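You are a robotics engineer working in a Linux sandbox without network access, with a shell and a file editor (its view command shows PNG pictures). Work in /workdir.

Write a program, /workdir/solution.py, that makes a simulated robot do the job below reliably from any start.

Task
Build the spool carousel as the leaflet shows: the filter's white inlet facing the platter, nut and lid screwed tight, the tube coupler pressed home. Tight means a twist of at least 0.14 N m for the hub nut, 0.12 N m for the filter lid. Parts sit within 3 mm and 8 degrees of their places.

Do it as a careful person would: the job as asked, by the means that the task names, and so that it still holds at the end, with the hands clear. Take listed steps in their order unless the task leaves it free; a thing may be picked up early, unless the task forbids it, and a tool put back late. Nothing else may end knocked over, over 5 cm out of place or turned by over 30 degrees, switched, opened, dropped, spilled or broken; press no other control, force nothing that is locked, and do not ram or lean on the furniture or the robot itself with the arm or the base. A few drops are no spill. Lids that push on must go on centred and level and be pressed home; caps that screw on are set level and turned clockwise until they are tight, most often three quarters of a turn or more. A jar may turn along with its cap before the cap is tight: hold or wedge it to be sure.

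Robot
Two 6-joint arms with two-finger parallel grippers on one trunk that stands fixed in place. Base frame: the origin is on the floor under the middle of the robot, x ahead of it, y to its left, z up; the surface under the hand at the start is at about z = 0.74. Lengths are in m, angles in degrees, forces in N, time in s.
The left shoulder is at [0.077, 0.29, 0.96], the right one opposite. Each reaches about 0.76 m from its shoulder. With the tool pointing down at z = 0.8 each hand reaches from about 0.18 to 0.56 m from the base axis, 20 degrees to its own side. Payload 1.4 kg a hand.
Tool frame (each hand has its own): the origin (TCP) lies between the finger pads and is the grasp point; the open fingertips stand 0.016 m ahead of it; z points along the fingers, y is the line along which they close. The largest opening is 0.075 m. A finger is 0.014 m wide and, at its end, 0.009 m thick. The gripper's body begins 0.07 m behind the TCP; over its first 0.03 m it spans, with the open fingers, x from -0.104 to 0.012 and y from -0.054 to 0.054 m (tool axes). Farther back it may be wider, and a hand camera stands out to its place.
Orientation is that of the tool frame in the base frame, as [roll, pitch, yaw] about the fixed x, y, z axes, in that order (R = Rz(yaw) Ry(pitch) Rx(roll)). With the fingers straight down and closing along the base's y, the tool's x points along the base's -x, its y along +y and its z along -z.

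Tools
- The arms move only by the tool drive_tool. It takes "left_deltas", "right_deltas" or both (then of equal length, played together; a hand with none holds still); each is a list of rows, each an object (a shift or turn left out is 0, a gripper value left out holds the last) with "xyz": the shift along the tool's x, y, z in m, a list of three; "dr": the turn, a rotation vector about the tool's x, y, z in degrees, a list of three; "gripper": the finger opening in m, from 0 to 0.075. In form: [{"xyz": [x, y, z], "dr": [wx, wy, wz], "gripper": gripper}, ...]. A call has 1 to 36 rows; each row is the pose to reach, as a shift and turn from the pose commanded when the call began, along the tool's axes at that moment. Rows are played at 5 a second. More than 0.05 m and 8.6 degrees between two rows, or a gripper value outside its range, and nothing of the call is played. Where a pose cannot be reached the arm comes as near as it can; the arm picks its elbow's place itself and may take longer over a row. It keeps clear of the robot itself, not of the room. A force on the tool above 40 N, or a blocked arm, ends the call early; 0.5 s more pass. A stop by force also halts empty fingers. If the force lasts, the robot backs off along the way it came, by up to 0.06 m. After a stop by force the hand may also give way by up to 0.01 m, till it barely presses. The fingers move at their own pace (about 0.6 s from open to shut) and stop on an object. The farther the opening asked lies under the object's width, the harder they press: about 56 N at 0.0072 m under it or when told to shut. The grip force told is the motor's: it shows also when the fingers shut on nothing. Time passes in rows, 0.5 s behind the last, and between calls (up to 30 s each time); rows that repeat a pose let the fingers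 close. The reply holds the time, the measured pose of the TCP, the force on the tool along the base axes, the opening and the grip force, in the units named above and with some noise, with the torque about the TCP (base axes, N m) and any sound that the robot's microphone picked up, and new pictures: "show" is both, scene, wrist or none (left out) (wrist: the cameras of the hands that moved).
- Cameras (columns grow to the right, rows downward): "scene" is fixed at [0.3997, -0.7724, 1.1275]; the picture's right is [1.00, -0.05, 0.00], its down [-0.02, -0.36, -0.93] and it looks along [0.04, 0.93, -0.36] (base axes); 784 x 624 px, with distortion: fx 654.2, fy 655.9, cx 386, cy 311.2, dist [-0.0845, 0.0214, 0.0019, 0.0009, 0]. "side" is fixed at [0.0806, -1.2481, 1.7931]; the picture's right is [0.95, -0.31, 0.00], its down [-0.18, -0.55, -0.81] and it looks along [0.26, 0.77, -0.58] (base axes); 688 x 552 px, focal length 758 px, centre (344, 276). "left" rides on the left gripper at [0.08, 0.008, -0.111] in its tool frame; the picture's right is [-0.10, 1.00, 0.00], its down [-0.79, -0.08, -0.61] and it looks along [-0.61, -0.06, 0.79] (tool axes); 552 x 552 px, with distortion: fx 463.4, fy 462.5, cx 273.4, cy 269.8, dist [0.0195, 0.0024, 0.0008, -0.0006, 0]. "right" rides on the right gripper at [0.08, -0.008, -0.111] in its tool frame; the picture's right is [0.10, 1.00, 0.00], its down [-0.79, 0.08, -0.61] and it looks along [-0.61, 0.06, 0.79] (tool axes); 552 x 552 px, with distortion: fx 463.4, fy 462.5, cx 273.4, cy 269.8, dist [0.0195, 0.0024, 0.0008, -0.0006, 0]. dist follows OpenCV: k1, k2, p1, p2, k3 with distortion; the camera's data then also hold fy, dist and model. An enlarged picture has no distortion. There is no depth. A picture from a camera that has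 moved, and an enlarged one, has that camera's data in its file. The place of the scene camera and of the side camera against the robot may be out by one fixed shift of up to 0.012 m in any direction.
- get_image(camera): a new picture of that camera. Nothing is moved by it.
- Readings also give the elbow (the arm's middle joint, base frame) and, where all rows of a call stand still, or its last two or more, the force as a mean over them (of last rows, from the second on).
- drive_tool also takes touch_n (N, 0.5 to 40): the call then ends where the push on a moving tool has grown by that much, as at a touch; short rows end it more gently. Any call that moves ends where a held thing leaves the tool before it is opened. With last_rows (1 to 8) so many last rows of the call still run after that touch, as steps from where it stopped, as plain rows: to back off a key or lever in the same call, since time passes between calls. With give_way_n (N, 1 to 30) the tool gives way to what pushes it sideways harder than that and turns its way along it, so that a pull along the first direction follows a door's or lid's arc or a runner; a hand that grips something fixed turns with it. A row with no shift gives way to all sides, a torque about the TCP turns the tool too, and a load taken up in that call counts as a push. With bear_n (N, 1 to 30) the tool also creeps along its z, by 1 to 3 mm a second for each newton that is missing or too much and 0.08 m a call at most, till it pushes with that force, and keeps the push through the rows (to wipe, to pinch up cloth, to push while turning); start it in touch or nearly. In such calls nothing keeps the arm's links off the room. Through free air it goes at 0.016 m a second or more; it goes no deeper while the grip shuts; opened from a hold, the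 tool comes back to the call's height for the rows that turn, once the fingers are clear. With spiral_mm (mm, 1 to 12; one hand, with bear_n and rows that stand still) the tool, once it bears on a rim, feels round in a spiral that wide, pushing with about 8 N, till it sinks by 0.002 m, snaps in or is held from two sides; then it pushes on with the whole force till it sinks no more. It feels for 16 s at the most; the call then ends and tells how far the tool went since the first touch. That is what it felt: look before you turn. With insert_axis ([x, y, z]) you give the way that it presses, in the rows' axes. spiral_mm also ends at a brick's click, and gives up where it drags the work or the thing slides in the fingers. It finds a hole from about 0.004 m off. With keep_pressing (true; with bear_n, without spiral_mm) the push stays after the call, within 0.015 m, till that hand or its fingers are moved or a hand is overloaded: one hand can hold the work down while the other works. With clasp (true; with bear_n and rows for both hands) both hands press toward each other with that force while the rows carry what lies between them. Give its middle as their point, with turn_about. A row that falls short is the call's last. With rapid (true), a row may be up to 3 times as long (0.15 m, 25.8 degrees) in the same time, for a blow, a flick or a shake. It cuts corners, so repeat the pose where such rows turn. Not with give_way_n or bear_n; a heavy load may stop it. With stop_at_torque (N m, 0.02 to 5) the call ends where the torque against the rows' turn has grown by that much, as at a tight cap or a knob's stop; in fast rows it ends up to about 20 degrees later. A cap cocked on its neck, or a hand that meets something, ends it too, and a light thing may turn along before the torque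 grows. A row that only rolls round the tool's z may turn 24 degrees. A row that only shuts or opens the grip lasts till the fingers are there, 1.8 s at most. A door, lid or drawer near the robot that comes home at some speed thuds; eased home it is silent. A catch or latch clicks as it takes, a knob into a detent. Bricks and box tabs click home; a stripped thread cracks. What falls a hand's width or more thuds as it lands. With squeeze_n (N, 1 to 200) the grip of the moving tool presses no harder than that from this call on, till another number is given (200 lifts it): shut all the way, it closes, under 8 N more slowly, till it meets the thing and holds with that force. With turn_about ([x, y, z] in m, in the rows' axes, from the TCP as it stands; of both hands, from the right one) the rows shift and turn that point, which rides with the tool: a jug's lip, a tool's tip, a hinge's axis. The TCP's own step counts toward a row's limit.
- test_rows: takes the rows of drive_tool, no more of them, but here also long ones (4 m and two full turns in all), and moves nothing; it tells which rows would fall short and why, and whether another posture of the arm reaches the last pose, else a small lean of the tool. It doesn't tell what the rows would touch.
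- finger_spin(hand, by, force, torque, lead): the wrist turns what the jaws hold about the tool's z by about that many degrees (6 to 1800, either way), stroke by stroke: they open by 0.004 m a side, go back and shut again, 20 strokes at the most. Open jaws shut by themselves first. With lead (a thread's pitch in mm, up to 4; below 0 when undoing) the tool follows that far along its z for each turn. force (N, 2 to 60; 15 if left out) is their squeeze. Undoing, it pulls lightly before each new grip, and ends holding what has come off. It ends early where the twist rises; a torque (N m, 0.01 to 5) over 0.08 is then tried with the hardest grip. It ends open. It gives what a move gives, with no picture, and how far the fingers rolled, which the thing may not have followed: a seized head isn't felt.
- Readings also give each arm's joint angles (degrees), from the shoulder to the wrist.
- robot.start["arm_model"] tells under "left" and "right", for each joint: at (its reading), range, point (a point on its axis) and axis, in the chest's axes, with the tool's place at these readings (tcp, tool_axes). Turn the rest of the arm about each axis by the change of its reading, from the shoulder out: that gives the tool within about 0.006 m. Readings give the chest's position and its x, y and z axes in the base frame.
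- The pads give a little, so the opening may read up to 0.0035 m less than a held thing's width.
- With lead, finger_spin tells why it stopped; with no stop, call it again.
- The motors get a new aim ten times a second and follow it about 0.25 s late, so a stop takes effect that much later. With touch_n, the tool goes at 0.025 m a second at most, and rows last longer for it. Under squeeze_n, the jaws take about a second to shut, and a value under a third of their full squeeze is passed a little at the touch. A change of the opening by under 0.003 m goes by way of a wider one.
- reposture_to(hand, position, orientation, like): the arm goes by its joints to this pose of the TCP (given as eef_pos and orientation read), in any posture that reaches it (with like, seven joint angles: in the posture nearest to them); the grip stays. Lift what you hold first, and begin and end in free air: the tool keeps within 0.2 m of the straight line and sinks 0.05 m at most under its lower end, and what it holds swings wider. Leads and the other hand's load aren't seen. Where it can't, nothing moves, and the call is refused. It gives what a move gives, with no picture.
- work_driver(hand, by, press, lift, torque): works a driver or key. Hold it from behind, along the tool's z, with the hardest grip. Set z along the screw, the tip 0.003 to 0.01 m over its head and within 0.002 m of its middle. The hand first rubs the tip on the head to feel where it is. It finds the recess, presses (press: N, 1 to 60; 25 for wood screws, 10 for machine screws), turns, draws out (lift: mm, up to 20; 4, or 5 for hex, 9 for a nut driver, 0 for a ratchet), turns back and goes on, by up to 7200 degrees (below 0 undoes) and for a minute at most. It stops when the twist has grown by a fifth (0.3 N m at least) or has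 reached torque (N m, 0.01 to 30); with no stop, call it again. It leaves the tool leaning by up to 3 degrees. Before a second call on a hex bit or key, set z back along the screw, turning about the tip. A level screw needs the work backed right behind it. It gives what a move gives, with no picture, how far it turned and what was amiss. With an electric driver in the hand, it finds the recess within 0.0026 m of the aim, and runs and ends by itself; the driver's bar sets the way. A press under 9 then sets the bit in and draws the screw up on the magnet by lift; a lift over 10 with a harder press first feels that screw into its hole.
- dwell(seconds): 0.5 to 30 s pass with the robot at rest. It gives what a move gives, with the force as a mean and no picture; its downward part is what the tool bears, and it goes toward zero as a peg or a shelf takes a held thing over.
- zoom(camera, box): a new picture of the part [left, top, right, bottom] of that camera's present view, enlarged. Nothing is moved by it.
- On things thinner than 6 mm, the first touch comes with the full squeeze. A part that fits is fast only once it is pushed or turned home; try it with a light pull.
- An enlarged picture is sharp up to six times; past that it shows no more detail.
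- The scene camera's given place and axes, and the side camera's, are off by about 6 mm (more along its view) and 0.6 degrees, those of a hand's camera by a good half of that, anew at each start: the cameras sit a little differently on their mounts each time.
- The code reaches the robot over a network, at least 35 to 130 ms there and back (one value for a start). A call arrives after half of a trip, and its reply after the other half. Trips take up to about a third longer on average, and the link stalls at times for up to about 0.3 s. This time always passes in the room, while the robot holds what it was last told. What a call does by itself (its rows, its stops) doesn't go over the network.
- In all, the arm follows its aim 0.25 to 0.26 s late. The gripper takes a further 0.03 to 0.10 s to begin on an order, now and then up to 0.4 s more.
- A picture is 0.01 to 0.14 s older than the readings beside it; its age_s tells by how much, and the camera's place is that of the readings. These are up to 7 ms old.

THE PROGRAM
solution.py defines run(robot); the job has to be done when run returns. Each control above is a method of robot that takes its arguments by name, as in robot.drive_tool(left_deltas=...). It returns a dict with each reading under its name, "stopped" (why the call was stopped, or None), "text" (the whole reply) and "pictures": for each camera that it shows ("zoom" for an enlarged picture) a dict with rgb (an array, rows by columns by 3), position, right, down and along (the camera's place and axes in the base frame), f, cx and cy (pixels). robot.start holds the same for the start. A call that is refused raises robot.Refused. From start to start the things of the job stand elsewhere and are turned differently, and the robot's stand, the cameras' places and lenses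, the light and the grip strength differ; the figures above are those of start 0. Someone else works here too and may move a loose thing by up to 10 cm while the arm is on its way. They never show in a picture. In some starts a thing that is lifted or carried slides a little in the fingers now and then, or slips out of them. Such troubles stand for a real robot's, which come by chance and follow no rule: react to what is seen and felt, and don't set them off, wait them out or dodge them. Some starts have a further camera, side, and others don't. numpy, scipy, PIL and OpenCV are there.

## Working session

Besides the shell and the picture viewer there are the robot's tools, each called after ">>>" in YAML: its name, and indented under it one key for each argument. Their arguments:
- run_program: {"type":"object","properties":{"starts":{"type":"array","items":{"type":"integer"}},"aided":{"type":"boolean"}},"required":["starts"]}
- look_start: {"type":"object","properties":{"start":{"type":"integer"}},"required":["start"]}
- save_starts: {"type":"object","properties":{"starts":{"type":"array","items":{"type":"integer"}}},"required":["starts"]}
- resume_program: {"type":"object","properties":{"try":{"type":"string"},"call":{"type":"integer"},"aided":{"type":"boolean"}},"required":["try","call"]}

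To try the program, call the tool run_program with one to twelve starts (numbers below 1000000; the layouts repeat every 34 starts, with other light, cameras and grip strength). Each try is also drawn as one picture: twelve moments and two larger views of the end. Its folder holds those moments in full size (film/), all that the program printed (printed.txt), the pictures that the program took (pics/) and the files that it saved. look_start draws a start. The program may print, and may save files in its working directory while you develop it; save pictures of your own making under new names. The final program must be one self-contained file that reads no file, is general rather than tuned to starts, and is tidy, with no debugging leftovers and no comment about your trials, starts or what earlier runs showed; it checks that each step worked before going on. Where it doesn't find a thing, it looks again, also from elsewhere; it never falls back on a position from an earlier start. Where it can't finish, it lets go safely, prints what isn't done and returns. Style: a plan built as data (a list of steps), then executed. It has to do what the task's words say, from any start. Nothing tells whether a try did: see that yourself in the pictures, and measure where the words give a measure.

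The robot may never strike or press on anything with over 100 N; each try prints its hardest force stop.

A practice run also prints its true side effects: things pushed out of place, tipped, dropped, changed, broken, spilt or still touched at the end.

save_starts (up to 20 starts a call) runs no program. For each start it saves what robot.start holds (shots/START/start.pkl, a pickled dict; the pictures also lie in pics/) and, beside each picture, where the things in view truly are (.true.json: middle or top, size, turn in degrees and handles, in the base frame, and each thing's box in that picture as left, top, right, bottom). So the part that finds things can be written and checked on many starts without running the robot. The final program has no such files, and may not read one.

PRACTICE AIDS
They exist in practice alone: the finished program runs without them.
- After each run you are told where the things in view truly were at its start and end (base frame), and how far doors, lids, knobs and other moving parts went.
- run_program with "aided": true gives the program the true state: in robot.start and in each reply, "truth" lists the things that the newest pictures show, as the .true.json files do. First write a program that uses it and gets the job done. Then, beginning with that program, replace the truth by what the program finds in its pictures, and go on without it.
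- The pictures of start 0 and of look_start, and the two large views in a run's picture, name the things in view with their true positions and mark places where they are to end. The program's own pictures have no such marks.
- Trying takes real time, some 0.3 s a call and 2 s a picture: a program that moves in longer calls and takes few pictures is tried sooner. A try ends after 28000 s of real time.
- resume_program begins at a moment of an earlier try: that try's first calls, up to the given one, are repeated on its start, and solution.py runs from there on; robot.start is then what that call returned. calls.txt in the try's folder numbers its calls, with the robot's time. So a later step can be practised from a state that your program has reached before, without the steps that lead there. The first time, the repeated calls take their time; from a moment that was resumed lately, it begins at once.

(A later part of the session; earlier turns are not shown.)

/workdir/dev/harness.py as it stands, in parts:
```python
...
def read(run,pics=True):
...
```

```bash
cd /workdir; sed -n '/STEP nut/,$p' runs/029_start30/log.txt | head -24 | cut -c1-250; cd dev; python3 - <<'EOF'
from lib import *
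for i,(nm,kw,r) in enumerate(read('029_start30',False)):
    if 288<=i<=298 and isinstance(r,dict): print(i,nm,r.get('left_eef_pos'),r.get('left_orientation'),r.get('left_joint angles'),r.get('left_elbow'),r.get('left_wrist_force'),str(r.get('stopped'))[:50])
EOF
sed -n '/^class Chain/,$p' ../src/a_geometry.py
```

```text
[288] STEP nut t 545.4
[288] nut left 0.59 at 271 145 760 yaw -107 pitch -10 
[290] TROUBLE the left arm was stopped: stopped in row 17 (left hand): the arm was blocked (arm near the robot's body); the commanded pose is now the measured one
[292] STEP nut t 553.6
[292] nut left 0.59 at 271 145 760 yaw -107 pitch -10 
[294] TROUBLE the left arm was stopped: row 3 (row 3: the arm would meet the robot's body; short by 0.015 m and 0.0 degrees)
[296] STEP nut t 558.5
[296] nut left 0.59 at 271 145 760 yaw -107 pitch -10 
[298] TROUBLE the left arm was stopped: row 4 (row 4: the arm would meet the robot's body; short by 0.015 m and 1.0 degrees)
[300] STEP nut t 563.7
[300] nut left 0.59 at 271 145 760 yaw -107 pitch -10 
[302] TROUBLE the left arm was stopped: row 4 (row 4: the arm would meet the robot's body; short by 0.015 m and 1.0 degrees)
[304] STEP nut t 569.1
[304] nut left 0.59 at 271 145 760 yaw -107 pitch -10 
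[306] TROUBLE the left arm was stopped: row 4 (row 4: the arm would meet the robot's body; short by 0.016 m and 1.0 degrees)
[308] STEP nut t 574.5
[308] nut left 0.59 at 271 145 760 yaw -107 pitch -10 
[310] TROUBLE the left arm was stopped: row 4 (row 4: the arm would meet the robot's body; short by 0.016 m and 1.0 degrees)
[312] STEP nut t 580.0
[312] nut left 0.59 at 271 145 760 yaw -107 pitch -10 
[314] TROUBLE the left arm was stopped: row 4 (row 4: the arm would meet the robot's body; short by 0.016 m and 0.0 degrees)
[316] STEP nut t 585.5
[316] nut left 0.59 at 271 145 760 yaw -107 pitch -10 
[318] TROUBLE the left arm was stopped: row 4 (row 4: the arm would meet the robot's body; short by 0.016 m and 1.0 degrees)
288 zoom None None None None None None
289 drive_tool [0.2562, 0.1395, 0.843] [178.9, -10.2, 68.8] [53.7, 13.4, 0.0, 125.2, 46.0, 99.1, -57.2] [0.1072, 0.2336, 1.2173] [-0.4, 0.4, -0.9] stopped in row 17 (left hand): the arm was blocked
290 reposture_to [0.2562, 0.1395, 0.8428] [178.9, -10.2, 68.8] [53.7, 13.4, 0.0, 125.3, 46.0, 99.1, -57.3] [0.1072, 0.2336, 1.2173] [0.1, 0.1, 0.6] None
291 dwell [0.2562, 0.1395, 0.8428] [178.9, -10.2, 68.8] [53.7, 13.4, 0.0, 125.3, 46.0, 99.1, -57.3] [0.1072, 0.2336, 1.2173] [0.3, 0.1, -1.1] None
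292 drive_tool [0.255, 0.1411, 0.8474] [179.0, -10.2, 68.7] [53.7, 12.5, 0.0, 125.2, 47.0, 99.2, -57.3] [0.1061, 0.2374, 1.2218] [0.6, 1.1, -2.0] None
293 drive_tool [0.2564, 0.1366, 0.8339] [178.4, -9.8, 68.2] [54.1, 14.3, 0.0, 126.4, 43.2, 99.1, -57.6] [0.1059, 0.2329, 1.2168] [0.7, 0.0, 2.4] None
294 reposture_to [0.2567, 0.1373, 0.834] [178.5, -9.8, 68.2] [53.9, 14.3, 0.0, 126.4, 43.3, 99.1, -57.6] [0.1059, 0.2329, 1.2168] [0.1, -0.4, 0.4] None
295 dwell [0.2568, 0.1373, 0.834] [178.4, -9.8, 68.2] [53.9, 14.3, 0.0, 126.4, 43.3, 99.1, -57.6] [0.1059, 0.2329, 1.2168] [0.3, 0.8, -0.8] None
296 drive_tool [0.256, 0.1387, 0.8395] [178.6, -9.9, 68.3] [53.8, 13.5, 0.0, 126.0, 44.7, 99.2, -57.7] [0.1083, 0.2337, 1.2142] [-0.2, 0.3, -2.6] None
297 drive_tool [0.257, 0.1363, 0.8347] [178.6, -9.9, 68.3] [53.9, 14.6, 0.0, 126.0, 43.6, 99.1, -57.6] [0.1091, 0.2284, 1.214] [-1.3, 2.4, 0.8] None
298 reposture_to [0.2572, 0.1372, 0.8349] [178.6, -10.0, 68.3] [53.8, 14.5, 0.0, 126.0, 43.7, 99.1, -57.6] [0.1091, 0.2284, 1.214] [-0.3, 1.7, -0.1] None
class Chain:
    """The six joints of one arm; `side` is 1 for the left arm and -1 for the right one.

    `stand` and `hand` are the steps by which the shoulder and the hand sit off their nominal places.
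    """

    def __init__(self, side, stand=(0.0,) * 6, hand=(0.0,) * 6):
        self.side = side
        self.shoulder = np.array([0.06, 0.3 * side, 0.96])
        self.stand = nudged(pose(p=self.shoulder), stand) @ pose(p=-self.shoulder)
        self.hand = nudged(np.eye(4), hand)
        self.points = self.shoulder + np.array([
            [0, 0, -0.0409], [0.02, 0, 0], [0.02, 0, 0.264], [-0.04, 0, 0.509],
            [-0.0795, 0, 0.583], [-0.04, -0.0353 * side, 0.583]])
        self.axes = np.array([[0, 0, -side], [0, 1, 0], [0, 1, 0], [0, 1, 0], [-side, 0, 0], [0, 1, 0]], float)
        self.tool = pose([[1, 0, 0], [0, 0, -side], [0, side, 0]], self.shoulder + [0.004, -0.1663 * side, 0.583])

    def frames(self, q):
        """The tool's pose, and a point and the direction of each joint's axis."""
        T, points, axes = self.stand, [], []
        for point, axis, angle in zip(self.points, self.axes, q):
            points.append(apply(T, point))
            axes.append(T[:3, :3] @ axis)
            R = rot(axis * angle)
            T = T @ pose(R, point - R @ point)
        return T @ self.tool @ self.hand, np.array(points), np.array(axes)

    def forward(self, q):
        return self.frames(q)[0]

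    def jacobian(self, q, point):
        _, points, axes = self.frames(q)
        return np.r_[np.cross(axes, point - points).T, axes.T]

    def gravity(self, q):
        """Rough torque of the arm's own weight on each joint."""
        T, points, axes = self.frames(q)
        centres = np.array([points[0], (points[1] + points[2]) / 2, (points[2] + points[3]) / 2,
                            points[4], points[5], apply(T, [-0.044, 0, -0.08])])
        weights = np.outer([0, 1.4, 1.0, 0.45, 0.35, 0.7], -9.81 * UP)
        return np.array([axes[j] @ np.cross(centres[j:] - points[j], weights[j:]).sum(0) for j in range(6)])

    def inverse(self, T):
        """Joint angles for one tool pose or for an array of them; NaN where it is out of reach."""
        T = inv(self.stand) @ T @ inv(self.hand)
        R = T[..., :3, :3]
        wrist = T[..., :3, 3] - R @ [0.044, 0, 0.1663] - self.shoulder
        azimuth = np.arctan2(wrist[..., 1], wrist[..., 0])
        c, s = np.cos(azimuth)[..., None], np.sin(azimuth)[..., None]
        out, across, up = c * R[..., 0, :] + s * R[..., 1, :], c * R[..., 1, :] - s * R[..., 0, :], R[..., 2, :]
        q5 = np.arccos(np.clip(-self.side * across[..., 2], -1, 1))
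        slope = np.arctan2(out[..., 2], up[..., 2])
        u = np.hypot(wrist[..., 0], wrist[..., 1]) - 0.02 - 0.074 * np.sin(slope)
        w = wrist[..., 2] - 0.074 * np.cos(slope)
        upper, fore, crank = 0.264, np.hypot(0.06, 0.245), np.arctan2(0.06, 0.245)
        cosine = (u * u + w * w - upper ** 2 - fore ** 2) / (2 * upper * fore)
        bend = np.arccos(np.where(abs(cosine) <= 1, cosine, np.nan))
        q2 = np.arctan2(u, w) - np.arctan2(fore * np.sin(bend), upper + fore * np.cos(bend))
        x_out = np.cos(slope) * out[..., 0] - np.sin(slope) * up[..., 0]
        x_up = np.sin(slope) * out[..., 0] + np.cos(slope) * up[..., 0]
        q6 = np.arctan2(-self.side * np.sin(q5) * across[..., 0] - np.cos(q5) * x_up, x_out)
        return np.stack([-self.side * azimuth, q2, bend + crank, wrap(slope - q2 - bend - crank), q5, q6], -1)

    @staticmethod
    def room(q):
        """How far the joints are from their limits and from a straight elbow."""
        margin = np.minimum(q - LIMITS[:, 0], LIMITS[:, 1] - q).min(-1)
        return np.nan_to_num(np.minimum(margin, q[..., 2] - 31 * DEG), nan=-1.0)
```

```bash
cd /workdir; sed -n 1,200p runs/029_start24/log.txt | grep -v "^.* found\|ball" | head -60 | cut -c1-160; grep "found" runs/029_start24/log.txt | grep -v "^\[4[0-9]\]" | head -20;  sed -n '/STEP ball/,$p' runs/029_start27/log.txt | grep -n "put\|sunk\|TROUBLE\|ball [lr]\|before" | head -40 | cut -c1-130
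```

```text
[31] right calibration [0.3 0.4 0.3 1.1 0.7 0.5 0.9 0.6] [0.92 0.93 0.95 0.92 0.95 0.92 0.92 0.9 ]
[31]   agree (-19.7 -0.3 0.0 | -0.0 0.0 -0.0)
[41] left calibration [0.6 0.6 1.  0.9 0.3 0.9 1. ] [0.83 0.92 0.74 0.87 0.87 0.86 0.85]
[41]   agree (17.1 -2.0 -0.0 | 0.0 -0.0 -0.3)
[41] STEP cage t 131.9
[41] cage left 0.68 at 253 290 765 yaw -19 pitch -10 
[43]   measure cage 0.55 0.99 972 (-0.1 0.2 0.6 | 0.0 -0.1 -0.0)
[43]   grasp 0.68 at 251 292 765 yaw -18 pitch -10
[46]   measure cage 0.66 0.99 833 (0.3 0.2 0.6 | 0.1 -0.0 0.0)
[46]   grasp 0.68 at 251 292 766 yaw -18 pitch -10
[47]   down [-0.58  0.01 -0.06] q3 130
[48]   shut 22.8 20.9 [-0.57  0.07  0.13]
[49]   put 0.67 at 296 98 854 yaw -40 pitch -10
[51]   held 0.64 740 (-0.1 0.1 0.8 | -0.0 -0.1 -0.0)
[51]   slid 0.64 739 (-0.1 0.1 0.9 | -0.1 -0.1 0.0)
[51]   base 0.07 215 (15.7 -2.3 0.1 | 0.0 0.0 0.4) z 0.1
[52] TROUBLE the base was not where it had been
[53] STEP cage t 176.0
[53] TROUBLE there is no room to put the cage down
[54]   put 0.12 at 321 39 786 yaw -50 pitch -10
[56]   held 0.52 746 (-0.9 -0.5 0.8 | -0.7 0.2 -2.6)
[56]   slid 0.30 743 (-1.5 0.1 2.7 | 0.1 -0.4 -0.8)
[60] STEP cage t 189.0
[60] cage right 1.11 at 310 51 764 yaw 50 pitch -0 
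[64]   measure cage 0.33 0.93 949 (0.4 -0.4 -0.0 | 0.0 -0.0 -0.2)
[64]   grasp 1.13 at 312 54 764 yaw 49 pitch 0
[67]   measure cage 0.35 0.92 823 (0.3 0.3 0.0 | -0.1 -0.0 -0.2)
[67]   grasp 1.13 at 312 55 764 yaw 49 pitch -0
[72]   down [ 0.22 -0.4   2.32] q3 67
[73]   shut 22.9 26.2 [ 0.02 -1.1   3.06]
[74]   put 0.89 at 266 -203 856 yaw 79 pitch -0
[76]   held 0.27 757 (-2.7 -0.0 -0.1 | -0.1 0.5 0.0)
[76]   slid 0.75 745 (-3.7 0.1 4.8 | 0.2 -0.1 -0.5)
[76]   base 0.28 313 (0.3 -1.5 -0.1 | -0.0 -0.0 -0.1) z -0.1
[77] TROUBLE the base was not where it had been
[78] STEP cage t 227.6
[78]   put 0.79 at 270 39 851 yaw 61 pitch -0
[80]   held 0.81 750 (-0.0 -0.4 -0.2 | -0.0 0.1 0.1)
[80]   base 0.93 211 (1.1 0.7 -0.8 | 0.1 0.1 -0.5) z -0.8
[80]   close 0.93 419 (0.0 0.0 -0.0 | 0.1 -0.0 0.0)
[81]   settled [ 0.45  0.22 66.2 ]
[83]   held 0.79 758 (-0.2 -0.5 0.4 | -0.0 0.1 0.0)
[83]   slid 0.81 756 (-0.2 -0.5 0.5 | -0.0 0.1 0.0)
[83]   base 0.95 206 (-0.3 -1.0 0.0 | -0.1 0.0 -0.0) z -0.8
[83]   close 0.95 407 (-0.0 0.0 -0.0 | 0.0 0.0 0.0)
[83]   before [ 0.76  0.96 66.74] q3 76
[84]   sunk to 55: [-0.09 -0.6  54.63] [ 0.4 -0.2  1. ] 
[85]   sunk to 0: [ 0.49 -0.15  0.33] [0.8 0.2 2.2] 
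[87]   base 0.63 205 (0.5 0.3 1.0 | -0.0 -0.1 -0.0) z 0.1
[88]   measure cage 0.16 0.55 943 (-1.0 -1.1 6.5 | 0.2 -0.3 -28.5)
[89]   base 0.70 179 (-1.1 -0.0 -1.3 | 0.0 0.2 0.0) z -1.1
[90]   measure cage 0.15 0.48 881 (0.8 0.0 2.7 | 0.0 -0.0 -0.3)
[91]   base 0.69 190 (0.6 0.5 0.1 | -0.1 -0.1 0.1) z -1.0
[92]   measure cage 0.16 0.63 730 (0.3 3.8 12.0 | -0.1 0.0 22.2)
[93]   base 0.76 313 (-0.0 1.1 1.0 | 0.2 0.1 -0.2) z -0.0
[94]   measure cage 0.18 0.64 901 (-0.3 1.8 7.0 | -0.1 0.4 -6.3)
[117] TROUBLE the cage did not stay in its place
[119] STEP cage t 328.8
[121]   measure cage 0.20 0.66 995 (0.4 5.4 0.0 | 0.0 -0.0 0.2)
[181] TROUBLE the cage was not where it had been seen
[52]   base found 0.61 (-28.3 -301.0 -0.8 | -0.4 -0.4 178.9)
[77]   base found 0.83 (2.3 239.1 2.5 | -0.3 2.1 -178.2)
[117] found cage 0.4 [ 286.03 -380.06  740.  ] 
[204] found cage 0.41 [ 286.16 -379.71  740.  ] 
[289] found cage 0.32 [ 285.83 -379.9   740.  ] 
[374] found cage 0.39 [ 285.8  -379.64  740.  ] 
[388] found cage 0.41 [ 286.09 -379.9   740.  ] 
[475] found cage 0.41 [ 286.25 -380.33  740.  ] 
[560] found cage 0.39 [ 286.06 -379.83  740.  ] 
[614] found cage 0.4 [ 284.55 -378.56  740.  ] 
2:[64] ball left 2.09 at 357 170 760 yaw -20 pitch -5 
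9:[72]   put 1.05 at 280 10 836 yaw -28 pitch -5
21:[82]   before [-0.92  0.87 11.95] q3 89
22:[83]   sunk to 4: [-1.74  1.46  4.25] [-3.   2.4  0.3] 
26:[86] ball right 2.14 at 365 -280 760 yaw 0 pitch -5 
33:[96]   put 0.29 at 252 43 838 yaw 62 pitch -5
44:[107]   before [ 0.16 -0.62 13.25] q3 78
45:[108]   sunk to 4: [ 0.31 -0.13  4.34] [-0.2 -0.3  0.6] 
49:[111] ball right 3.58 at 436 -224 760 yaw 10 pitch -0 
56:[119]   put 2.09 at 210 35 836 yaw 51 pitch -10
67:[126]   before [-0.49 -0.82  8.83] q3 79
68:[127]   sunk to 4: [ 0.96 -0.03  3.99] [ 2.7  3.9 -1.2] 
77:[198] TROUBLE the ball did not stay in its place
79:[200] ball left 3.56 at 324 101 760 yaw -40 pitch -5 
86:[211]   put 2.70 at 209 35 835 yaw -49 pitch -5
98:[222]   before [-2.75 -1.71 13.49] q3 108
99:[223]   sunk to 4: [-7.61  4.2  12.19] [-3.9  2.6  5.2] 
112:[234]   before [-0.65  0.42 14.77] q3 106
113:[235]   sunk to 4: [-1.34  0.87 14.54] [ 2.7 -2.7  5.7] 
125:[246]   before [-4.7   4.24 14.15] q3 108
126:[247]   sunk to 4: [-4.16  3.56 14.05] [-2.8  4.3  7.1] 
138:[258]   before [-1.15  0.2  15.49] q3 107
139:[259]   sunk to 4: [-2.22 -0.14 14.93] [-0.2  1.4  8.4] 
151:[270]   before [-1.02 -0.29 14.36] q3 107
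152:[271]   sunk to 4: [-2.   -0.79 13.76] [-1.8  3.3  7.8] 
154:[272] TROUBLE the ball does not go in
155:[273]   put 0.00 at 318 140 786 yaw -30 pitch -5
163:[282] ball right 3.12 at 359 4 760 yaw 50 pitch 5 
170:[296]   put 1.85 at 216 38 836 yaw 52 pitch -5
181:[307]   before [ 0.13 -0.42 17.94] q3 84
182:[308]   sunk to 4: [-0.41 -1.24 17.51] [ 0.4 -0.7  8.1] 
193:[319]   before [ 0.63 -0.32 18.1 ] q3 86
194:[320]   sunk to 4: [ 0.07 -0.61 17.81] [2.3 2.4 9.5] 
205:[331]   before [ 2.8   3.63 17.74] q3 85
206:[332]   sunk to 4: [ 1.37  4.49 17.49] [1.  0.1 8.2] 
217:[343]   before [ 6.89  8.34 15.7 ] q3 86
218:[344]   sunk to 4: [0.81 2.73 6.39] [ 0.1 -0.2  3.6] 
228:[366] TROUBLE the ball did not stay in its place
230:[368] ball left 3.75 at 321 141 760 yaw 10 pitch -5 
237:[376]   put 2.21 at 209 36 836 yaw -49 pitch -5
```

```bash
cd /workdir; ls; ls src dev old; wc src/*
```

```text
dev
old
pics
runs
shots
solution.py
src
start0
state
tmp
dev:
__pycache__
_e.py
an1.py
an10.py
an11.py
an12.py
an13.py
an14.py
an15.py
an16.py
an17.py
an18.py
an19.py
an2.py
an20.py
an21.py
an22.py
an23.py
an24.py
an25.py
an26.py
an27.py
an28.py
an29.py
an3.py
an30.py
an31.py
an32.py
an33.py
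an34.py
an35.py
an36.py
an37.py
an38.py
an4.py
an5.py
an6.py
an7.py
an8.py
an9.py
build.py
bundle.py
c_parts_dims.py
cal1.py
cal2.py
cal3.py
cal4.py
cal5.pkl
cal5.py
cal6.py
cal7.py
cal_005.pkl
close.py
det1.py
det2.py
det3.py
det4.py
dims.py
dims2.py
dims3.py
e40.py
e41.py
e42.py
e43.py
e44.py
e45.py
ed.py
exp1.py
exp2.py
fake.py
finger.pkl
finger.py
finger2.pkl
finger2.py
harness.py
kin.py
lib.py
m.py
mm.py
ortho1.py
pics.py
prep.py
probe.pkl
rundet.sh
sum.sh
surveyopt.py
sv1.py
sv2.py
sv3.py
sv4.py
t1.py
t2.py
t3.py
t4.py
t5.py
t6.py
t7.py
tail.py
vis0.py
wrap.py

old:
src_022
src_023
src_027
src_028
src_029

src:
a_geometry.py
b_solids.py
c_parts.py
d_vision.py
e_arm.py
f_calibration.py
g_finding.py
h_room.py
i_bench.py
j_grasps.py
k_handling.py
l_screwing.py
m_fitting.py
n_plan.py
   195    980   7228 src/a_geometry.py
   212   1424  11318 src/b_solids.py
   122    816   6072 src/c_parts.py
   248   1763  13538 src/d_vision.py
   249   1544  12324 src/e_arm.py
    63    435   3367 src/f_calibration.py
   264   1851  14120 src/g_finding.py
   128    976   6907 src/h_room.py
   271   1853  15124 src/i_bench.py
    96    670   4541 src/j_grasps.py
   277   1807  15352 src/k_handling.py
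   101    558   4687 src/l_screwing.py
   340   1868  15886 src/m_fitting.py
    32    124   1398 src/n_plan.py
  2598  16669 131862 total
```

```bash
cd /workdir; cat src/a_geometry.py src/e_arm.py
```

```text
"""Builds the spool carousel with two soft arms that are guided by their hand cameras.

The arms first calibrate themselves on the carousel's base plate and survey the table. Then the
steps of PLAN are carried out in order: each part is found, picked up, measured in the fingers,
lined up with its place, put there and checked in a fresh picture.

Lengths are in metres and angles in radians unless a name or a docstring says otherwise.
"""
from collections import Counter
from contextlib import suppress
from dataclasses import dataclass, replace
from itertools import combinations, product

import cv2
import numpy as np
from scipy.optimize import least_squares
from scipy.spatial import ConvexHull
from scipy.spatial.transform import Rotation

MM = 1e-3
DEG = np.pi / 180
TABLE = 0.74
UP = np.array([0.0, 0.0, 1.0])


class Trouble(Exception):
    """Something did not go as it should; the step may be tried again."""


# ---------------------------------------------------------------------------------------------
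# Poses
# ---------------------------------------------------------------------------------------------

def rot(vector):
    """Rotation matrix of a rotation vector."""
    return cv2.Rodrigues(np.array(vector, float))[0]


def rotvec(R):
    return Rotation.from_matrix(R[:3, :3]).as_rotvec()


def pose(R=None, p=(0, 0, 0)):
    T = np.eye(4)
    if R is not None:
        T[:3, :3] = R
    T[:3, 3] = p
    return T


def inv(T):
    return pose(T[:3, :3].T, -T[:3, :3].T @ T[:3, 3])


def apply(T, points):
    return np.asarray(points, float) @ T[:3, :3].T + T[:3, 3]


def unit(v):
    return v / (np.sqrt(np.einsum('...i,...i', v, v))[..., None] + 1e-12)


def spin(angle):
    return pose(rot(UP * angle))


def shifted(T, shift):
    return pose(T[:3, :3], T[:3, 3] + shift)


def raised(T, height):
    return shifted(T, UP * height)


def nudged(T, step):
    """T shifted by step[:3] and turned about its own origin by step[3:], both along outer axes."""
    return pose(rot(step[3:]) @ T[:3, :3], T[:3, 3] + step[:3])


def difference(T, origin):
    """The step that nudges `origin` into T."""
    return np.r_[T[:3, 3] - origin[:3, 3], rotvec(T[:3, :3] @ origin[:3, :3].T)]


def heading(T):
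    return np.arctan2(T[1, 0] - T[0, 1], T[0, 0] + T[1, 1])


def on_table(T):
    """A pose laid flat on the table."""
    return pose(p=[*T[:2, 3], TABLE]) @ spin(heading(T))


def bearing(vector):
    return np.arctan2(vector[1], vector[0])


def wrap(angle, period=2 * np.pi):
    return (angle + period / 2) % period - period / 2


def angle_between(a, b):
    return np.arccos(np.clip(unit(a) @ unit(b), -1, 1))


def swing(a, b):
    """The smallest rotation that turns direction a into direction b."""
    return rot(unit(np.cross(a, b)) * angle_between(a, b))


def apart(A, B):
    """Distance between two poses, seen from above."""
    return np.linalg.norm(A[:2, 3] - B[:2, 3])


def tool_pose(point, yaw, pitch):
    """Fingers down, closing level; a positive pitch points them towards `yaw`, away from the camera."""
    return pose(rot(UP * yaw) @ rot([0, -pitch, 0]) @ np.diag([-1.0, 1.0, -1.0]), point)


# ---------------------------------------------------------------------------------------------
# Kinematics
# ---------------------------------------------------------------------------------------------

LIMITS = np.array([[-148, 173], [-88, 118], [2, 175], [-88, 88], [2, 178], [-118, 118]]) * DEG


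class Chain:
    """The six joints of one arm; `side` is 1 for the left arm and -1 for the right one.

    `stand` and `hand` are the steps by which the shoulder and the hand sit off their nominal places.
    """

    def __init__(self, side, stand=(0.0,) * 6, hand=(0.0,) * 6):
        self.side = side
        self.shoulder = np.array([0.06, 0.3 * side, 0.96])
        self.stand = nudged(pose(p=self.shoulder), stand) @ pose(p=-self.shoulder)
        self.hand = nudged(np.eye(4), hand)
        self.points = self.shoulder + np.array([
            [0, 0, -0.0409], [0.02, 0, 0], [0.02, 0, 0.264], [-0.04, 0, 0.509],
            [-0.0795, 0, 0.583], [-0.04, -0.0353 * side, 0.583]])
        self.axes = np.array([[0, 0, -side], [0, 1, 0], [0, 1, 0], [0, 1, 0], [-side, 0, 0], [0, 1, 0]], float)
        self.tool = pose([[1, 0, 0], [0, 0, -side], [0, side, 0]], self.shoulder + [0.004, -0.1663 * side, 0.583])

    def frames(self, q):
        """The tool's pose, and a point and the direction of each joint's axis."""
        T, points, axes = self.stand, [], []
        for point, axis, angle in zip(self.points, self.axes, q):
            points.append(apply(T, point))
            axes.append(T[:3, :3] @ axis)
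            R = rot(axis * angle)
            T = T @ pose(R, point - R @ point)
        return T @ self.tool @ self.hand, np.array(points), np.array(axes)

    def forward(self, q):
        return self.frames(q)[0]

    def jacobian(self, q, point):
        _, points, axes = self.frames(q)
        return np.r_[np.cross(axes, point - points).T, axes.T]

    def gravity(self, q):
        """Rough torque of the arm's own weight on each joint."""
        T, points, axes = self.frames(q)
        centres = np.array([points[0], (points[1] + points[2]) / 2, (points[2] + points[3]) / 2,
                            points[4], points[5], apply(T, [-0.044, 0, -0.08])])
        weights = np.outer([0, 1.4, 1.0, 0.45, 0.35, 0.7], -9.81 * UP)
        return np.array([axes[j] @ np.cross(centres[j:] - points[j], weights[j:]).sum(0) for j in range(6)])

    def inverse(self, T):
        """Joint angles for one tool pose or for an array of them; NaN where it is out of reach."""
        T = inv(self.stand) @ T @ inv(self.hand)
        R = T[..., :3, :3]
        wrist = T[..., :3, 3] - R @ [0.044, 0, 0.1663] - self.shoulder
        azimuth = np.arctan2(wrist[..., 1], wrist[..., 0])
        c, s = np.cos(azimuth)[..., None], np.sin(azimuth)[..., None]
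        out, across, up = c * R[..., 0, :] + s * R[..., 1, :], c * R[..., 1, :] - s * R[..., 0, :], R[..., 2, :]
        q5 = np.arccos(np.clip(-self.side * across[..., 2], -1, 1))
        slope = np.arctan2(out[..., 2], up[..., 2])
        u = np.hypot(wrist[..., 0], wrist[..., 1]) - 0.02 - 0.074 * np.sin(slope)
        w = wrist[..., 2] - 0.074 * np.cos(slope)
        upper, fore, crank = 0.264, np.hypot(0.06, 0.245), np.arctan2(0.06, 0.245)
        cosine = (u * u + w * w - upper ** 2 - fore ** 2) / (2 * upper * fore)
        bend = np.arccos(np.where(abs(cosine) <= 1, cosine, np.nan))
        q2 = np.arctan2(u, w) - np.arctan2(fore * np.sin(bend), upper + fore * np.cos(bend))
        x_out = np.cos(slope) * out[..., 0] - np.sin(slope) * up[..., 0]
        x_up = np.sin(slope) * out[..., 0] + np.cos(slope) * up[..., 0]
        q6 = np.arctan2(-self.side * np.sin(q5) * across[..., 0] - np.cos(q5) * x_up, x_out)
        return np.stack([-self.side * azimuth, q2, bend + crank, wrap(slope - q2 - bend - crank), q5, q6], -1)

    @staticmethod
    def room(q):
        """How far the joints are from their limits and from a straight elbow."""
        margin = np.minimum(q - LIMITS[:, 0], LIMITS[:, 1] - q).min(-1)
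        return np.nan_to_num(np.minimum(margin, q[..., 2] - 31 * DEG), nan=-1.0)


# ---------------------------------------------------------------------------------------------
# The hand and the arm
# ---------------------------------------------------------------------------------------------

WIDE_OPEN = 0.075
FINGERTIPS = np.array([[0.006, 0, 0.016], [-0.006, 0, 0.016]])
SHELF = Shape([block('dark', (-100, 161), (-445, 445), (810, 863))])


class Hand:
    """The gripper at some opening: the outline of its fingers, and what it hides from its camera."""

    OUTLINES = ([(6.04, 2.62, 16), (6.12, 7.34, -11.05), (6.33, 20.92, -44)],
                [(5.5, 0, 16), (-4.86, 0, 16), (-17.55, 0.05, 2.18), (-47.5, 2.08, -31)])
    PIECES = ([(x, y, z) for xs, ys, z in (((-5.5, 6.5), (-0.5, 3.6), 17), ((-31, 6.7), (-0.5, 8.2), -11))
               for x in xs for y in ys],
              [(x, y, z) for xs, ys, z in (((-31, 6.7), (-0.5, 8.2), -10), ((-100, 7), (2, 31), -62))
               for x in xs for y in ys])
    BODY = block('dark', (-110, 13), (-80, 80), (-120, -56))
    middle = np.zeros(3)

    def __init__(self, opening):
        self.half = opening / 2 / MM
        fingers = [Convex('dark', finger) for piece in self.PIECES for finger in self.pair(piece)]
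        self.blocks = Shape([self.BODY] + fingers).blocks

    def pair(self, points):
        return [(np.array(points) + [0, self.half, 0]) * [1, side, 1] for side in (-1, 1)]

    def edges(self, eye):
        lines = [(a * MM, b * MM) for o in self.OUTLINES for line in self.pair(o) for a, b in zip(line, line[1:])]
        points = np.vstack([a + np.outer(np.linspace(0.15, 0.85, 12), b - a) for a, b in lines])
        return points, np.repeat([unit(b - a) for a, b in lines], 12, 0), np.ones(len(points))


class Friction:
    """Learns how far each joint trails its command: a bias and a dead band, both growing with the load."""

    SCATTER = np.diag([(0.5 * MM) ** 2] * 3 + [(0.17 * DEG) ** 2] * 3)
    DRIFT = np.diag(np.r_[[0.003, 0.01, 0.01, 0.005, 0.003, 0.003], np.zeros(18)] * DEG) ** 2

    def __init__(self):
        self.values = DEG * np.ravel([[0, 0, -0.1, 0.03, 0, 0], [0] * 6, [0.26, 0.3, 0.3, 0.36, 0.38, 0.33], [0, 0.05, 0.06, 0.1, 0.1, 0]])
        self.doubt = np.diag(DEG * np.ravel([[0.03, 0.15, 0.2, 0.1, 0.03, 0.03], [0, 0.02, 0.02, 0.15, 0.15, 0],
                                             [0.07] * 6, [0, 0.015, 0.02, 0.05, 0.05, 0]])) ** 2

    @staticmethod
    def terms(way, load):
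        return np.hstack([np.diag(term) for term in (np.ones(6), load, way, way * abs(load))])

    def lead(self, way, load):
        """What must be added to the commands of joints that go `way` (1 or -1) or are to stand (0)."""
        return self.terms(way, load) @ self.values

    def learn(self, way, load, trail, jacobian):
        moved, terms, spread = way != 0, self.terms(way, load), np.linalg.pinv(jacobian)
        noise = (spread @ self.SCATTER @ spread.T + np.eye(6) * (0.07 * DEG) ** 2)[np.ix_(moved, moved)]
        terms, miss = terms[moved], (trail - terms @ self.values)[moved]
        doubt = self.doubt + self.DRIFT
        surprise = miss @ np.linalg.solve(terms @ doubt @ terms.T + noise, miss)
        gain = doubt @ terms.T @ np.linalg.inv(terms @ doubt @ terms.T + noise * max(surprise / 12, 1))
        self.values, self.doubt = self.values + gain @ miss, doubt - gain @ terms @ doubt


class Arm:
    """One arm. The poses it takes and gives are true ones; its calibration relates them to the motors'."""

    STIFFNESS = np.array([80.0, 80.0, 80.0, 10.0, 10.0, 10.0])
    NEGLIGIBLE = np.array([0.05, 0.03, 0.03, 0.06, 0.12, 0.3]) * DEG
    # Rows: joint offsets, flex per N m of weight, play, the shoulder's step and the hand's step.
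    UNITS = np.array([[DEG] * 6] * 3 + [[MM] * 3 + [DEG] * 3] * 2)
    USUAL = UNITS * [[0] * 6, [0, 0.04, 0.06, 0.45, 0.35, 0], [0.13, 0, 0, 0.02, 0.05, 0.05], [0] * 6, [0] * 6]
    SPREAD = UNITS * [[2.5] * 6, [0.001, 0.04, 0.06, 0.15, 0.15, 0.001], [0.05, 0.02, 0.03, 0.02, 0.03, 0.03],
                      [5, 5, 5, 1, 1, 0.001], [1, 1, 1.5, 0.15, 0.15, 0.1]]

    def __init__(self, robot, name, side):
        self.robot, self.name, self.chain = robot, name, Chain(side)
        self.mount, self.white = np.eye(4), np.ones(3)
        self.friction, self.slack = Friction(), np.zeros(6)
        self.q = None
        self.take(robot.start)
        self.adjust(self.USUAL)
        self.aim = self.chain.forward(self.q)
        self.lens = View(robot.start['pictures'][name])
        self.told_camera = inv(self.aim) @ self.lens.told

    # Readings and calibration

    def take(self, reply):
        self.reply = reply
        turn = Rotation.from_euler('xyz', self.reading('orientation'), degrees=True).as_matrix()
        q = self.chain.inverse(pose(turn, self.reading('eef_pos')))
        if np.isnan(q).any():
            q = self.reading('joint angles')[[0, 1, 3, 4, 5, 6]] * DEG
        if self.q is not None:
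            self.slack = np.clip(self.slack + (q - self.q) / (0.15 * DEG), -1, 1)
        self.q = q
        self.width = float(self.reading('grip_width'))

    def reading(self, name):
        return np.array(self.reply[f'{self.name}_{name}'], float)

    def adjust(self, errors):
        self.errors = errors
        self.offsets, self.flex, self.play = errors[:3]
        self.true = Chain(self.chain.side, *errors[3:])
        self.goal = self.pose

    def deviation(self, q, slack):
        return self.offsets + self.flex * self.chain.gravity(q) - self.play * slack

    @property
    def pose(self):
        return self.true.forward(self.q + self.deviation(self.q, self.slack))

    @property
    def camera(self):
        """The camera's pose in the tool's frame."""
        return self.mount @ self.told_camera

    def motors(self, T):
        """The motor angles that put the tool at a true pose, with the play in the middle."""
        q = self.true.inverse(T)
        if np.isnan(q).any():
            raise Trouble(f'the {self.name} arm cannot reach that far')
        return q - self.deviation(q - self.offsets, 0)

    def room(self, T):
        q = self.true.inverse(T)
        return np.minimum(Chain.room(q), Chain.room(q - self.offsets))

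    # Pictures

    def view(self, picture, q, slack, opening):
        tool = self.true.forward(q + self.deviation(q, slack))
        view = View(picture, blockers=[(Hand(opening), tool), (SHELF, np.eye(4))], white=self.white)
        view.place = tool @ self.mount @ inv(self.chain.forward(q)) @ view.told
        view.tool, view.source = tool, (picture, q, slack, opening)
        return view

    def look(self):
        """A fresh picture from the hand's camera."""
        reply = self.reply
        if self.name not in reply.get('pictures', {}):
            reply = self.robot.get_image(camera=self.name)
        self.reply = dict(self.reply, pictures={})
        return self.view(reply['pictures'][self.name], self.q, self.slack, self.width)

    def zoom(self, point, radius):
        """An enlarged picture of what lies within `radius` of a point."""
        self.lens.place = self.pose @ self.camera
        size = self.lens.size
        half = int(np.clip(radius / self.lens.pixel_size(point), size.min() / 8, size.min() / 2 - 1))
        u, v = np.clip(self.lens.project(point), half, size - half).astype(int).tolist()
        reply = self.robot.zoom(camera=self.name, box=[u - half, v - half, u + half, v + half])
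        return self.view(reply['pictures']['zoom'], self.q, self.slack, self.width)

    # Motion

    def drive(self, qs, grip=None, show=False, grip_row=0, **options):
        """Commands motor angles, one set a row. Long steps are divided, and rows are rounded as the robot rounds them."""
        aims, last = [], self.aim
        for q in qs:
            step = difference(self.chain.forward(q), last)
            count = int(max(np.linalg.norm(step[:3]) / 0.048, np.linalg.norm(step[3:]) / (8.3 * DEG))) + 1
            aims += [nudged(last, step * (k + 1) / count) for k in range(count)]
            last = aims[-1]
        for first in range(0, len(aims), 36):
            batch = aims[first:first + 36]
            deltas = [inv(self.aim) @ aim for aim in batch]
            rows = [{'xyz': d[:3, 3].round(4).tolist(), 'dr': (rotvec(d) / DEG).round(2).tolist()} for d in deltas]
            if grip is not None:
                rows[-grip_row]['gripper'] = float(np.clip(grip, 0, WIDE_OPEN))
            if show and first + 36 >= len(aims):
                options['show'] = 'wrist'
            self.take(self.robot.drive_tool(**{self.name + '_deltas': rows}, **options))
            self.aim = self.aim @ pose(rot(np.multiply(rows[-1]['dr'], DEG)), rows[-1]['xyz'])
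            why = self.reply['stopped'] or next((v for k, v in self.reply.items() if 'out of reach' in k), None)
            if why:
                self.anchor()
                raise Trouble(f'the {self.name} arm was stopped: {why}')

    @property
    def command(self):
        return self.chain.inverse(self.aim)

    def anchor(self):
        """Sets the commanded pose outright, to where the arm is."""
        T = self.chain.forward(self.q)
        angles = Rotation.from_matrix(T[:3, :3]).as_euler('xyz', degrees=True)
        with suppress(self.robot.Refused):
            self.take(self.robot.reposture_to(hand=self.name, position=T[:3, 3].tolist(), orientation=angles.tolist()))
        self.aim, self.goal = T, self.pose

    def pushing(self, q, wrench):
        """What must be added to the motors' commands for the tool to exert a wrench."""
        return self.chain.jacobian(q, self.chain.forward(q)[:3, 3]).T @ wrench / self.STIFFNESS

    def follow(self, path, hold=0, grip=None, show=False, free=True, wrench=None, **options):
        """Moves through true poses, one a row. In free air it learns how far each joint trails."""
        way, travel, edge, rows = np.zeros(6), np.zeros(6), self.q - self.play * self.slack, []
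        for T in path:
            q = self.motors(T)
            change = np.where(abs(q - edge) > self.NEGLIGIBLE, q - edge, 0)
            travel = np.where(change * travel < 0, 0, travel) + change
            way, edge = np.sign(travel), edge + change
            rest = np.where(way == 0, self.q, edge + self.play * way)
            rows.append(rest + self.friction.lead(way, self.chain.gravity(q)) + (0 if wrench is None else self.pushing(q, wrench)))
        self.goal = path[-1]
        self.drive(rows + rows[-1:] * hold, grip, show, **options)
        if free and hold:
            way, jacobian = way * (abs(travel) > 0.35 * DEG), self.chain.jacobian(q, self.aim[:3, 3])
            self.friction.learn(way, self.chain.gravity(q), rows[-1] - self.q, jacobian)

    def glide(self, T, step=0.03, **options):
        """Moves straight to a pose, at most `step` a row, easing in and out."""
        self.follow(straight(self.goal, T, step), **options)

    def error(self, T, point=(0, 0, 0)):
        """How far a point that rides with the tool is from where it would be with the tool at T."""
        return apply(self.pose, point) - apply(T, point)

    def descend(self, T, tolerance, point):
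        """Comes down on a pose; if it misses, it draws back a little and comes down again."""
        self.glide(T, 0.01, hold=1, free=False)
        back, bias = 0.003 * UP - 0.005 * T[:3, 2], np.zeros(3)
        for _ in range(4):
            if np.linalg.norm(self.error(T, point) * [1, 1, 0.5]) > tolerance:
                self.follow([shifted(T, back * t - bias) for t in (1, 1, 0.4, 0)], hold=1, free=False)
                bias = np.clip(bias + 0.5 * self.error(T, point), -2 * MM, 2 * MM)

    def grip(self, opening, **options):
        """Eases the joints, so that the tool stays where it is, and then moves the fingers."""
        self.follow([self.pose], hold=1, grip=opening, free=False, grip_row=1, **options)


def eased(length):
    """Fractions of a way that is `length` rows long at full speed."""
    count = int(np.ceil(length * 1.3 + 0.5 * (length > 0.6))) or 1
    t = np.arange(1, count + 1) / count
    return 0.4 * t + 0.6 * t * t * (3 - 2 * t)


def straight(start, end, step):
    change = difference(end, start)
    length = max(np.linalg.norm(change[:3]) / step, np.linalg.norm(change[3:]) / (8 * DEG))
    return [nudged(start, change * t) for t in eased(length)]
```

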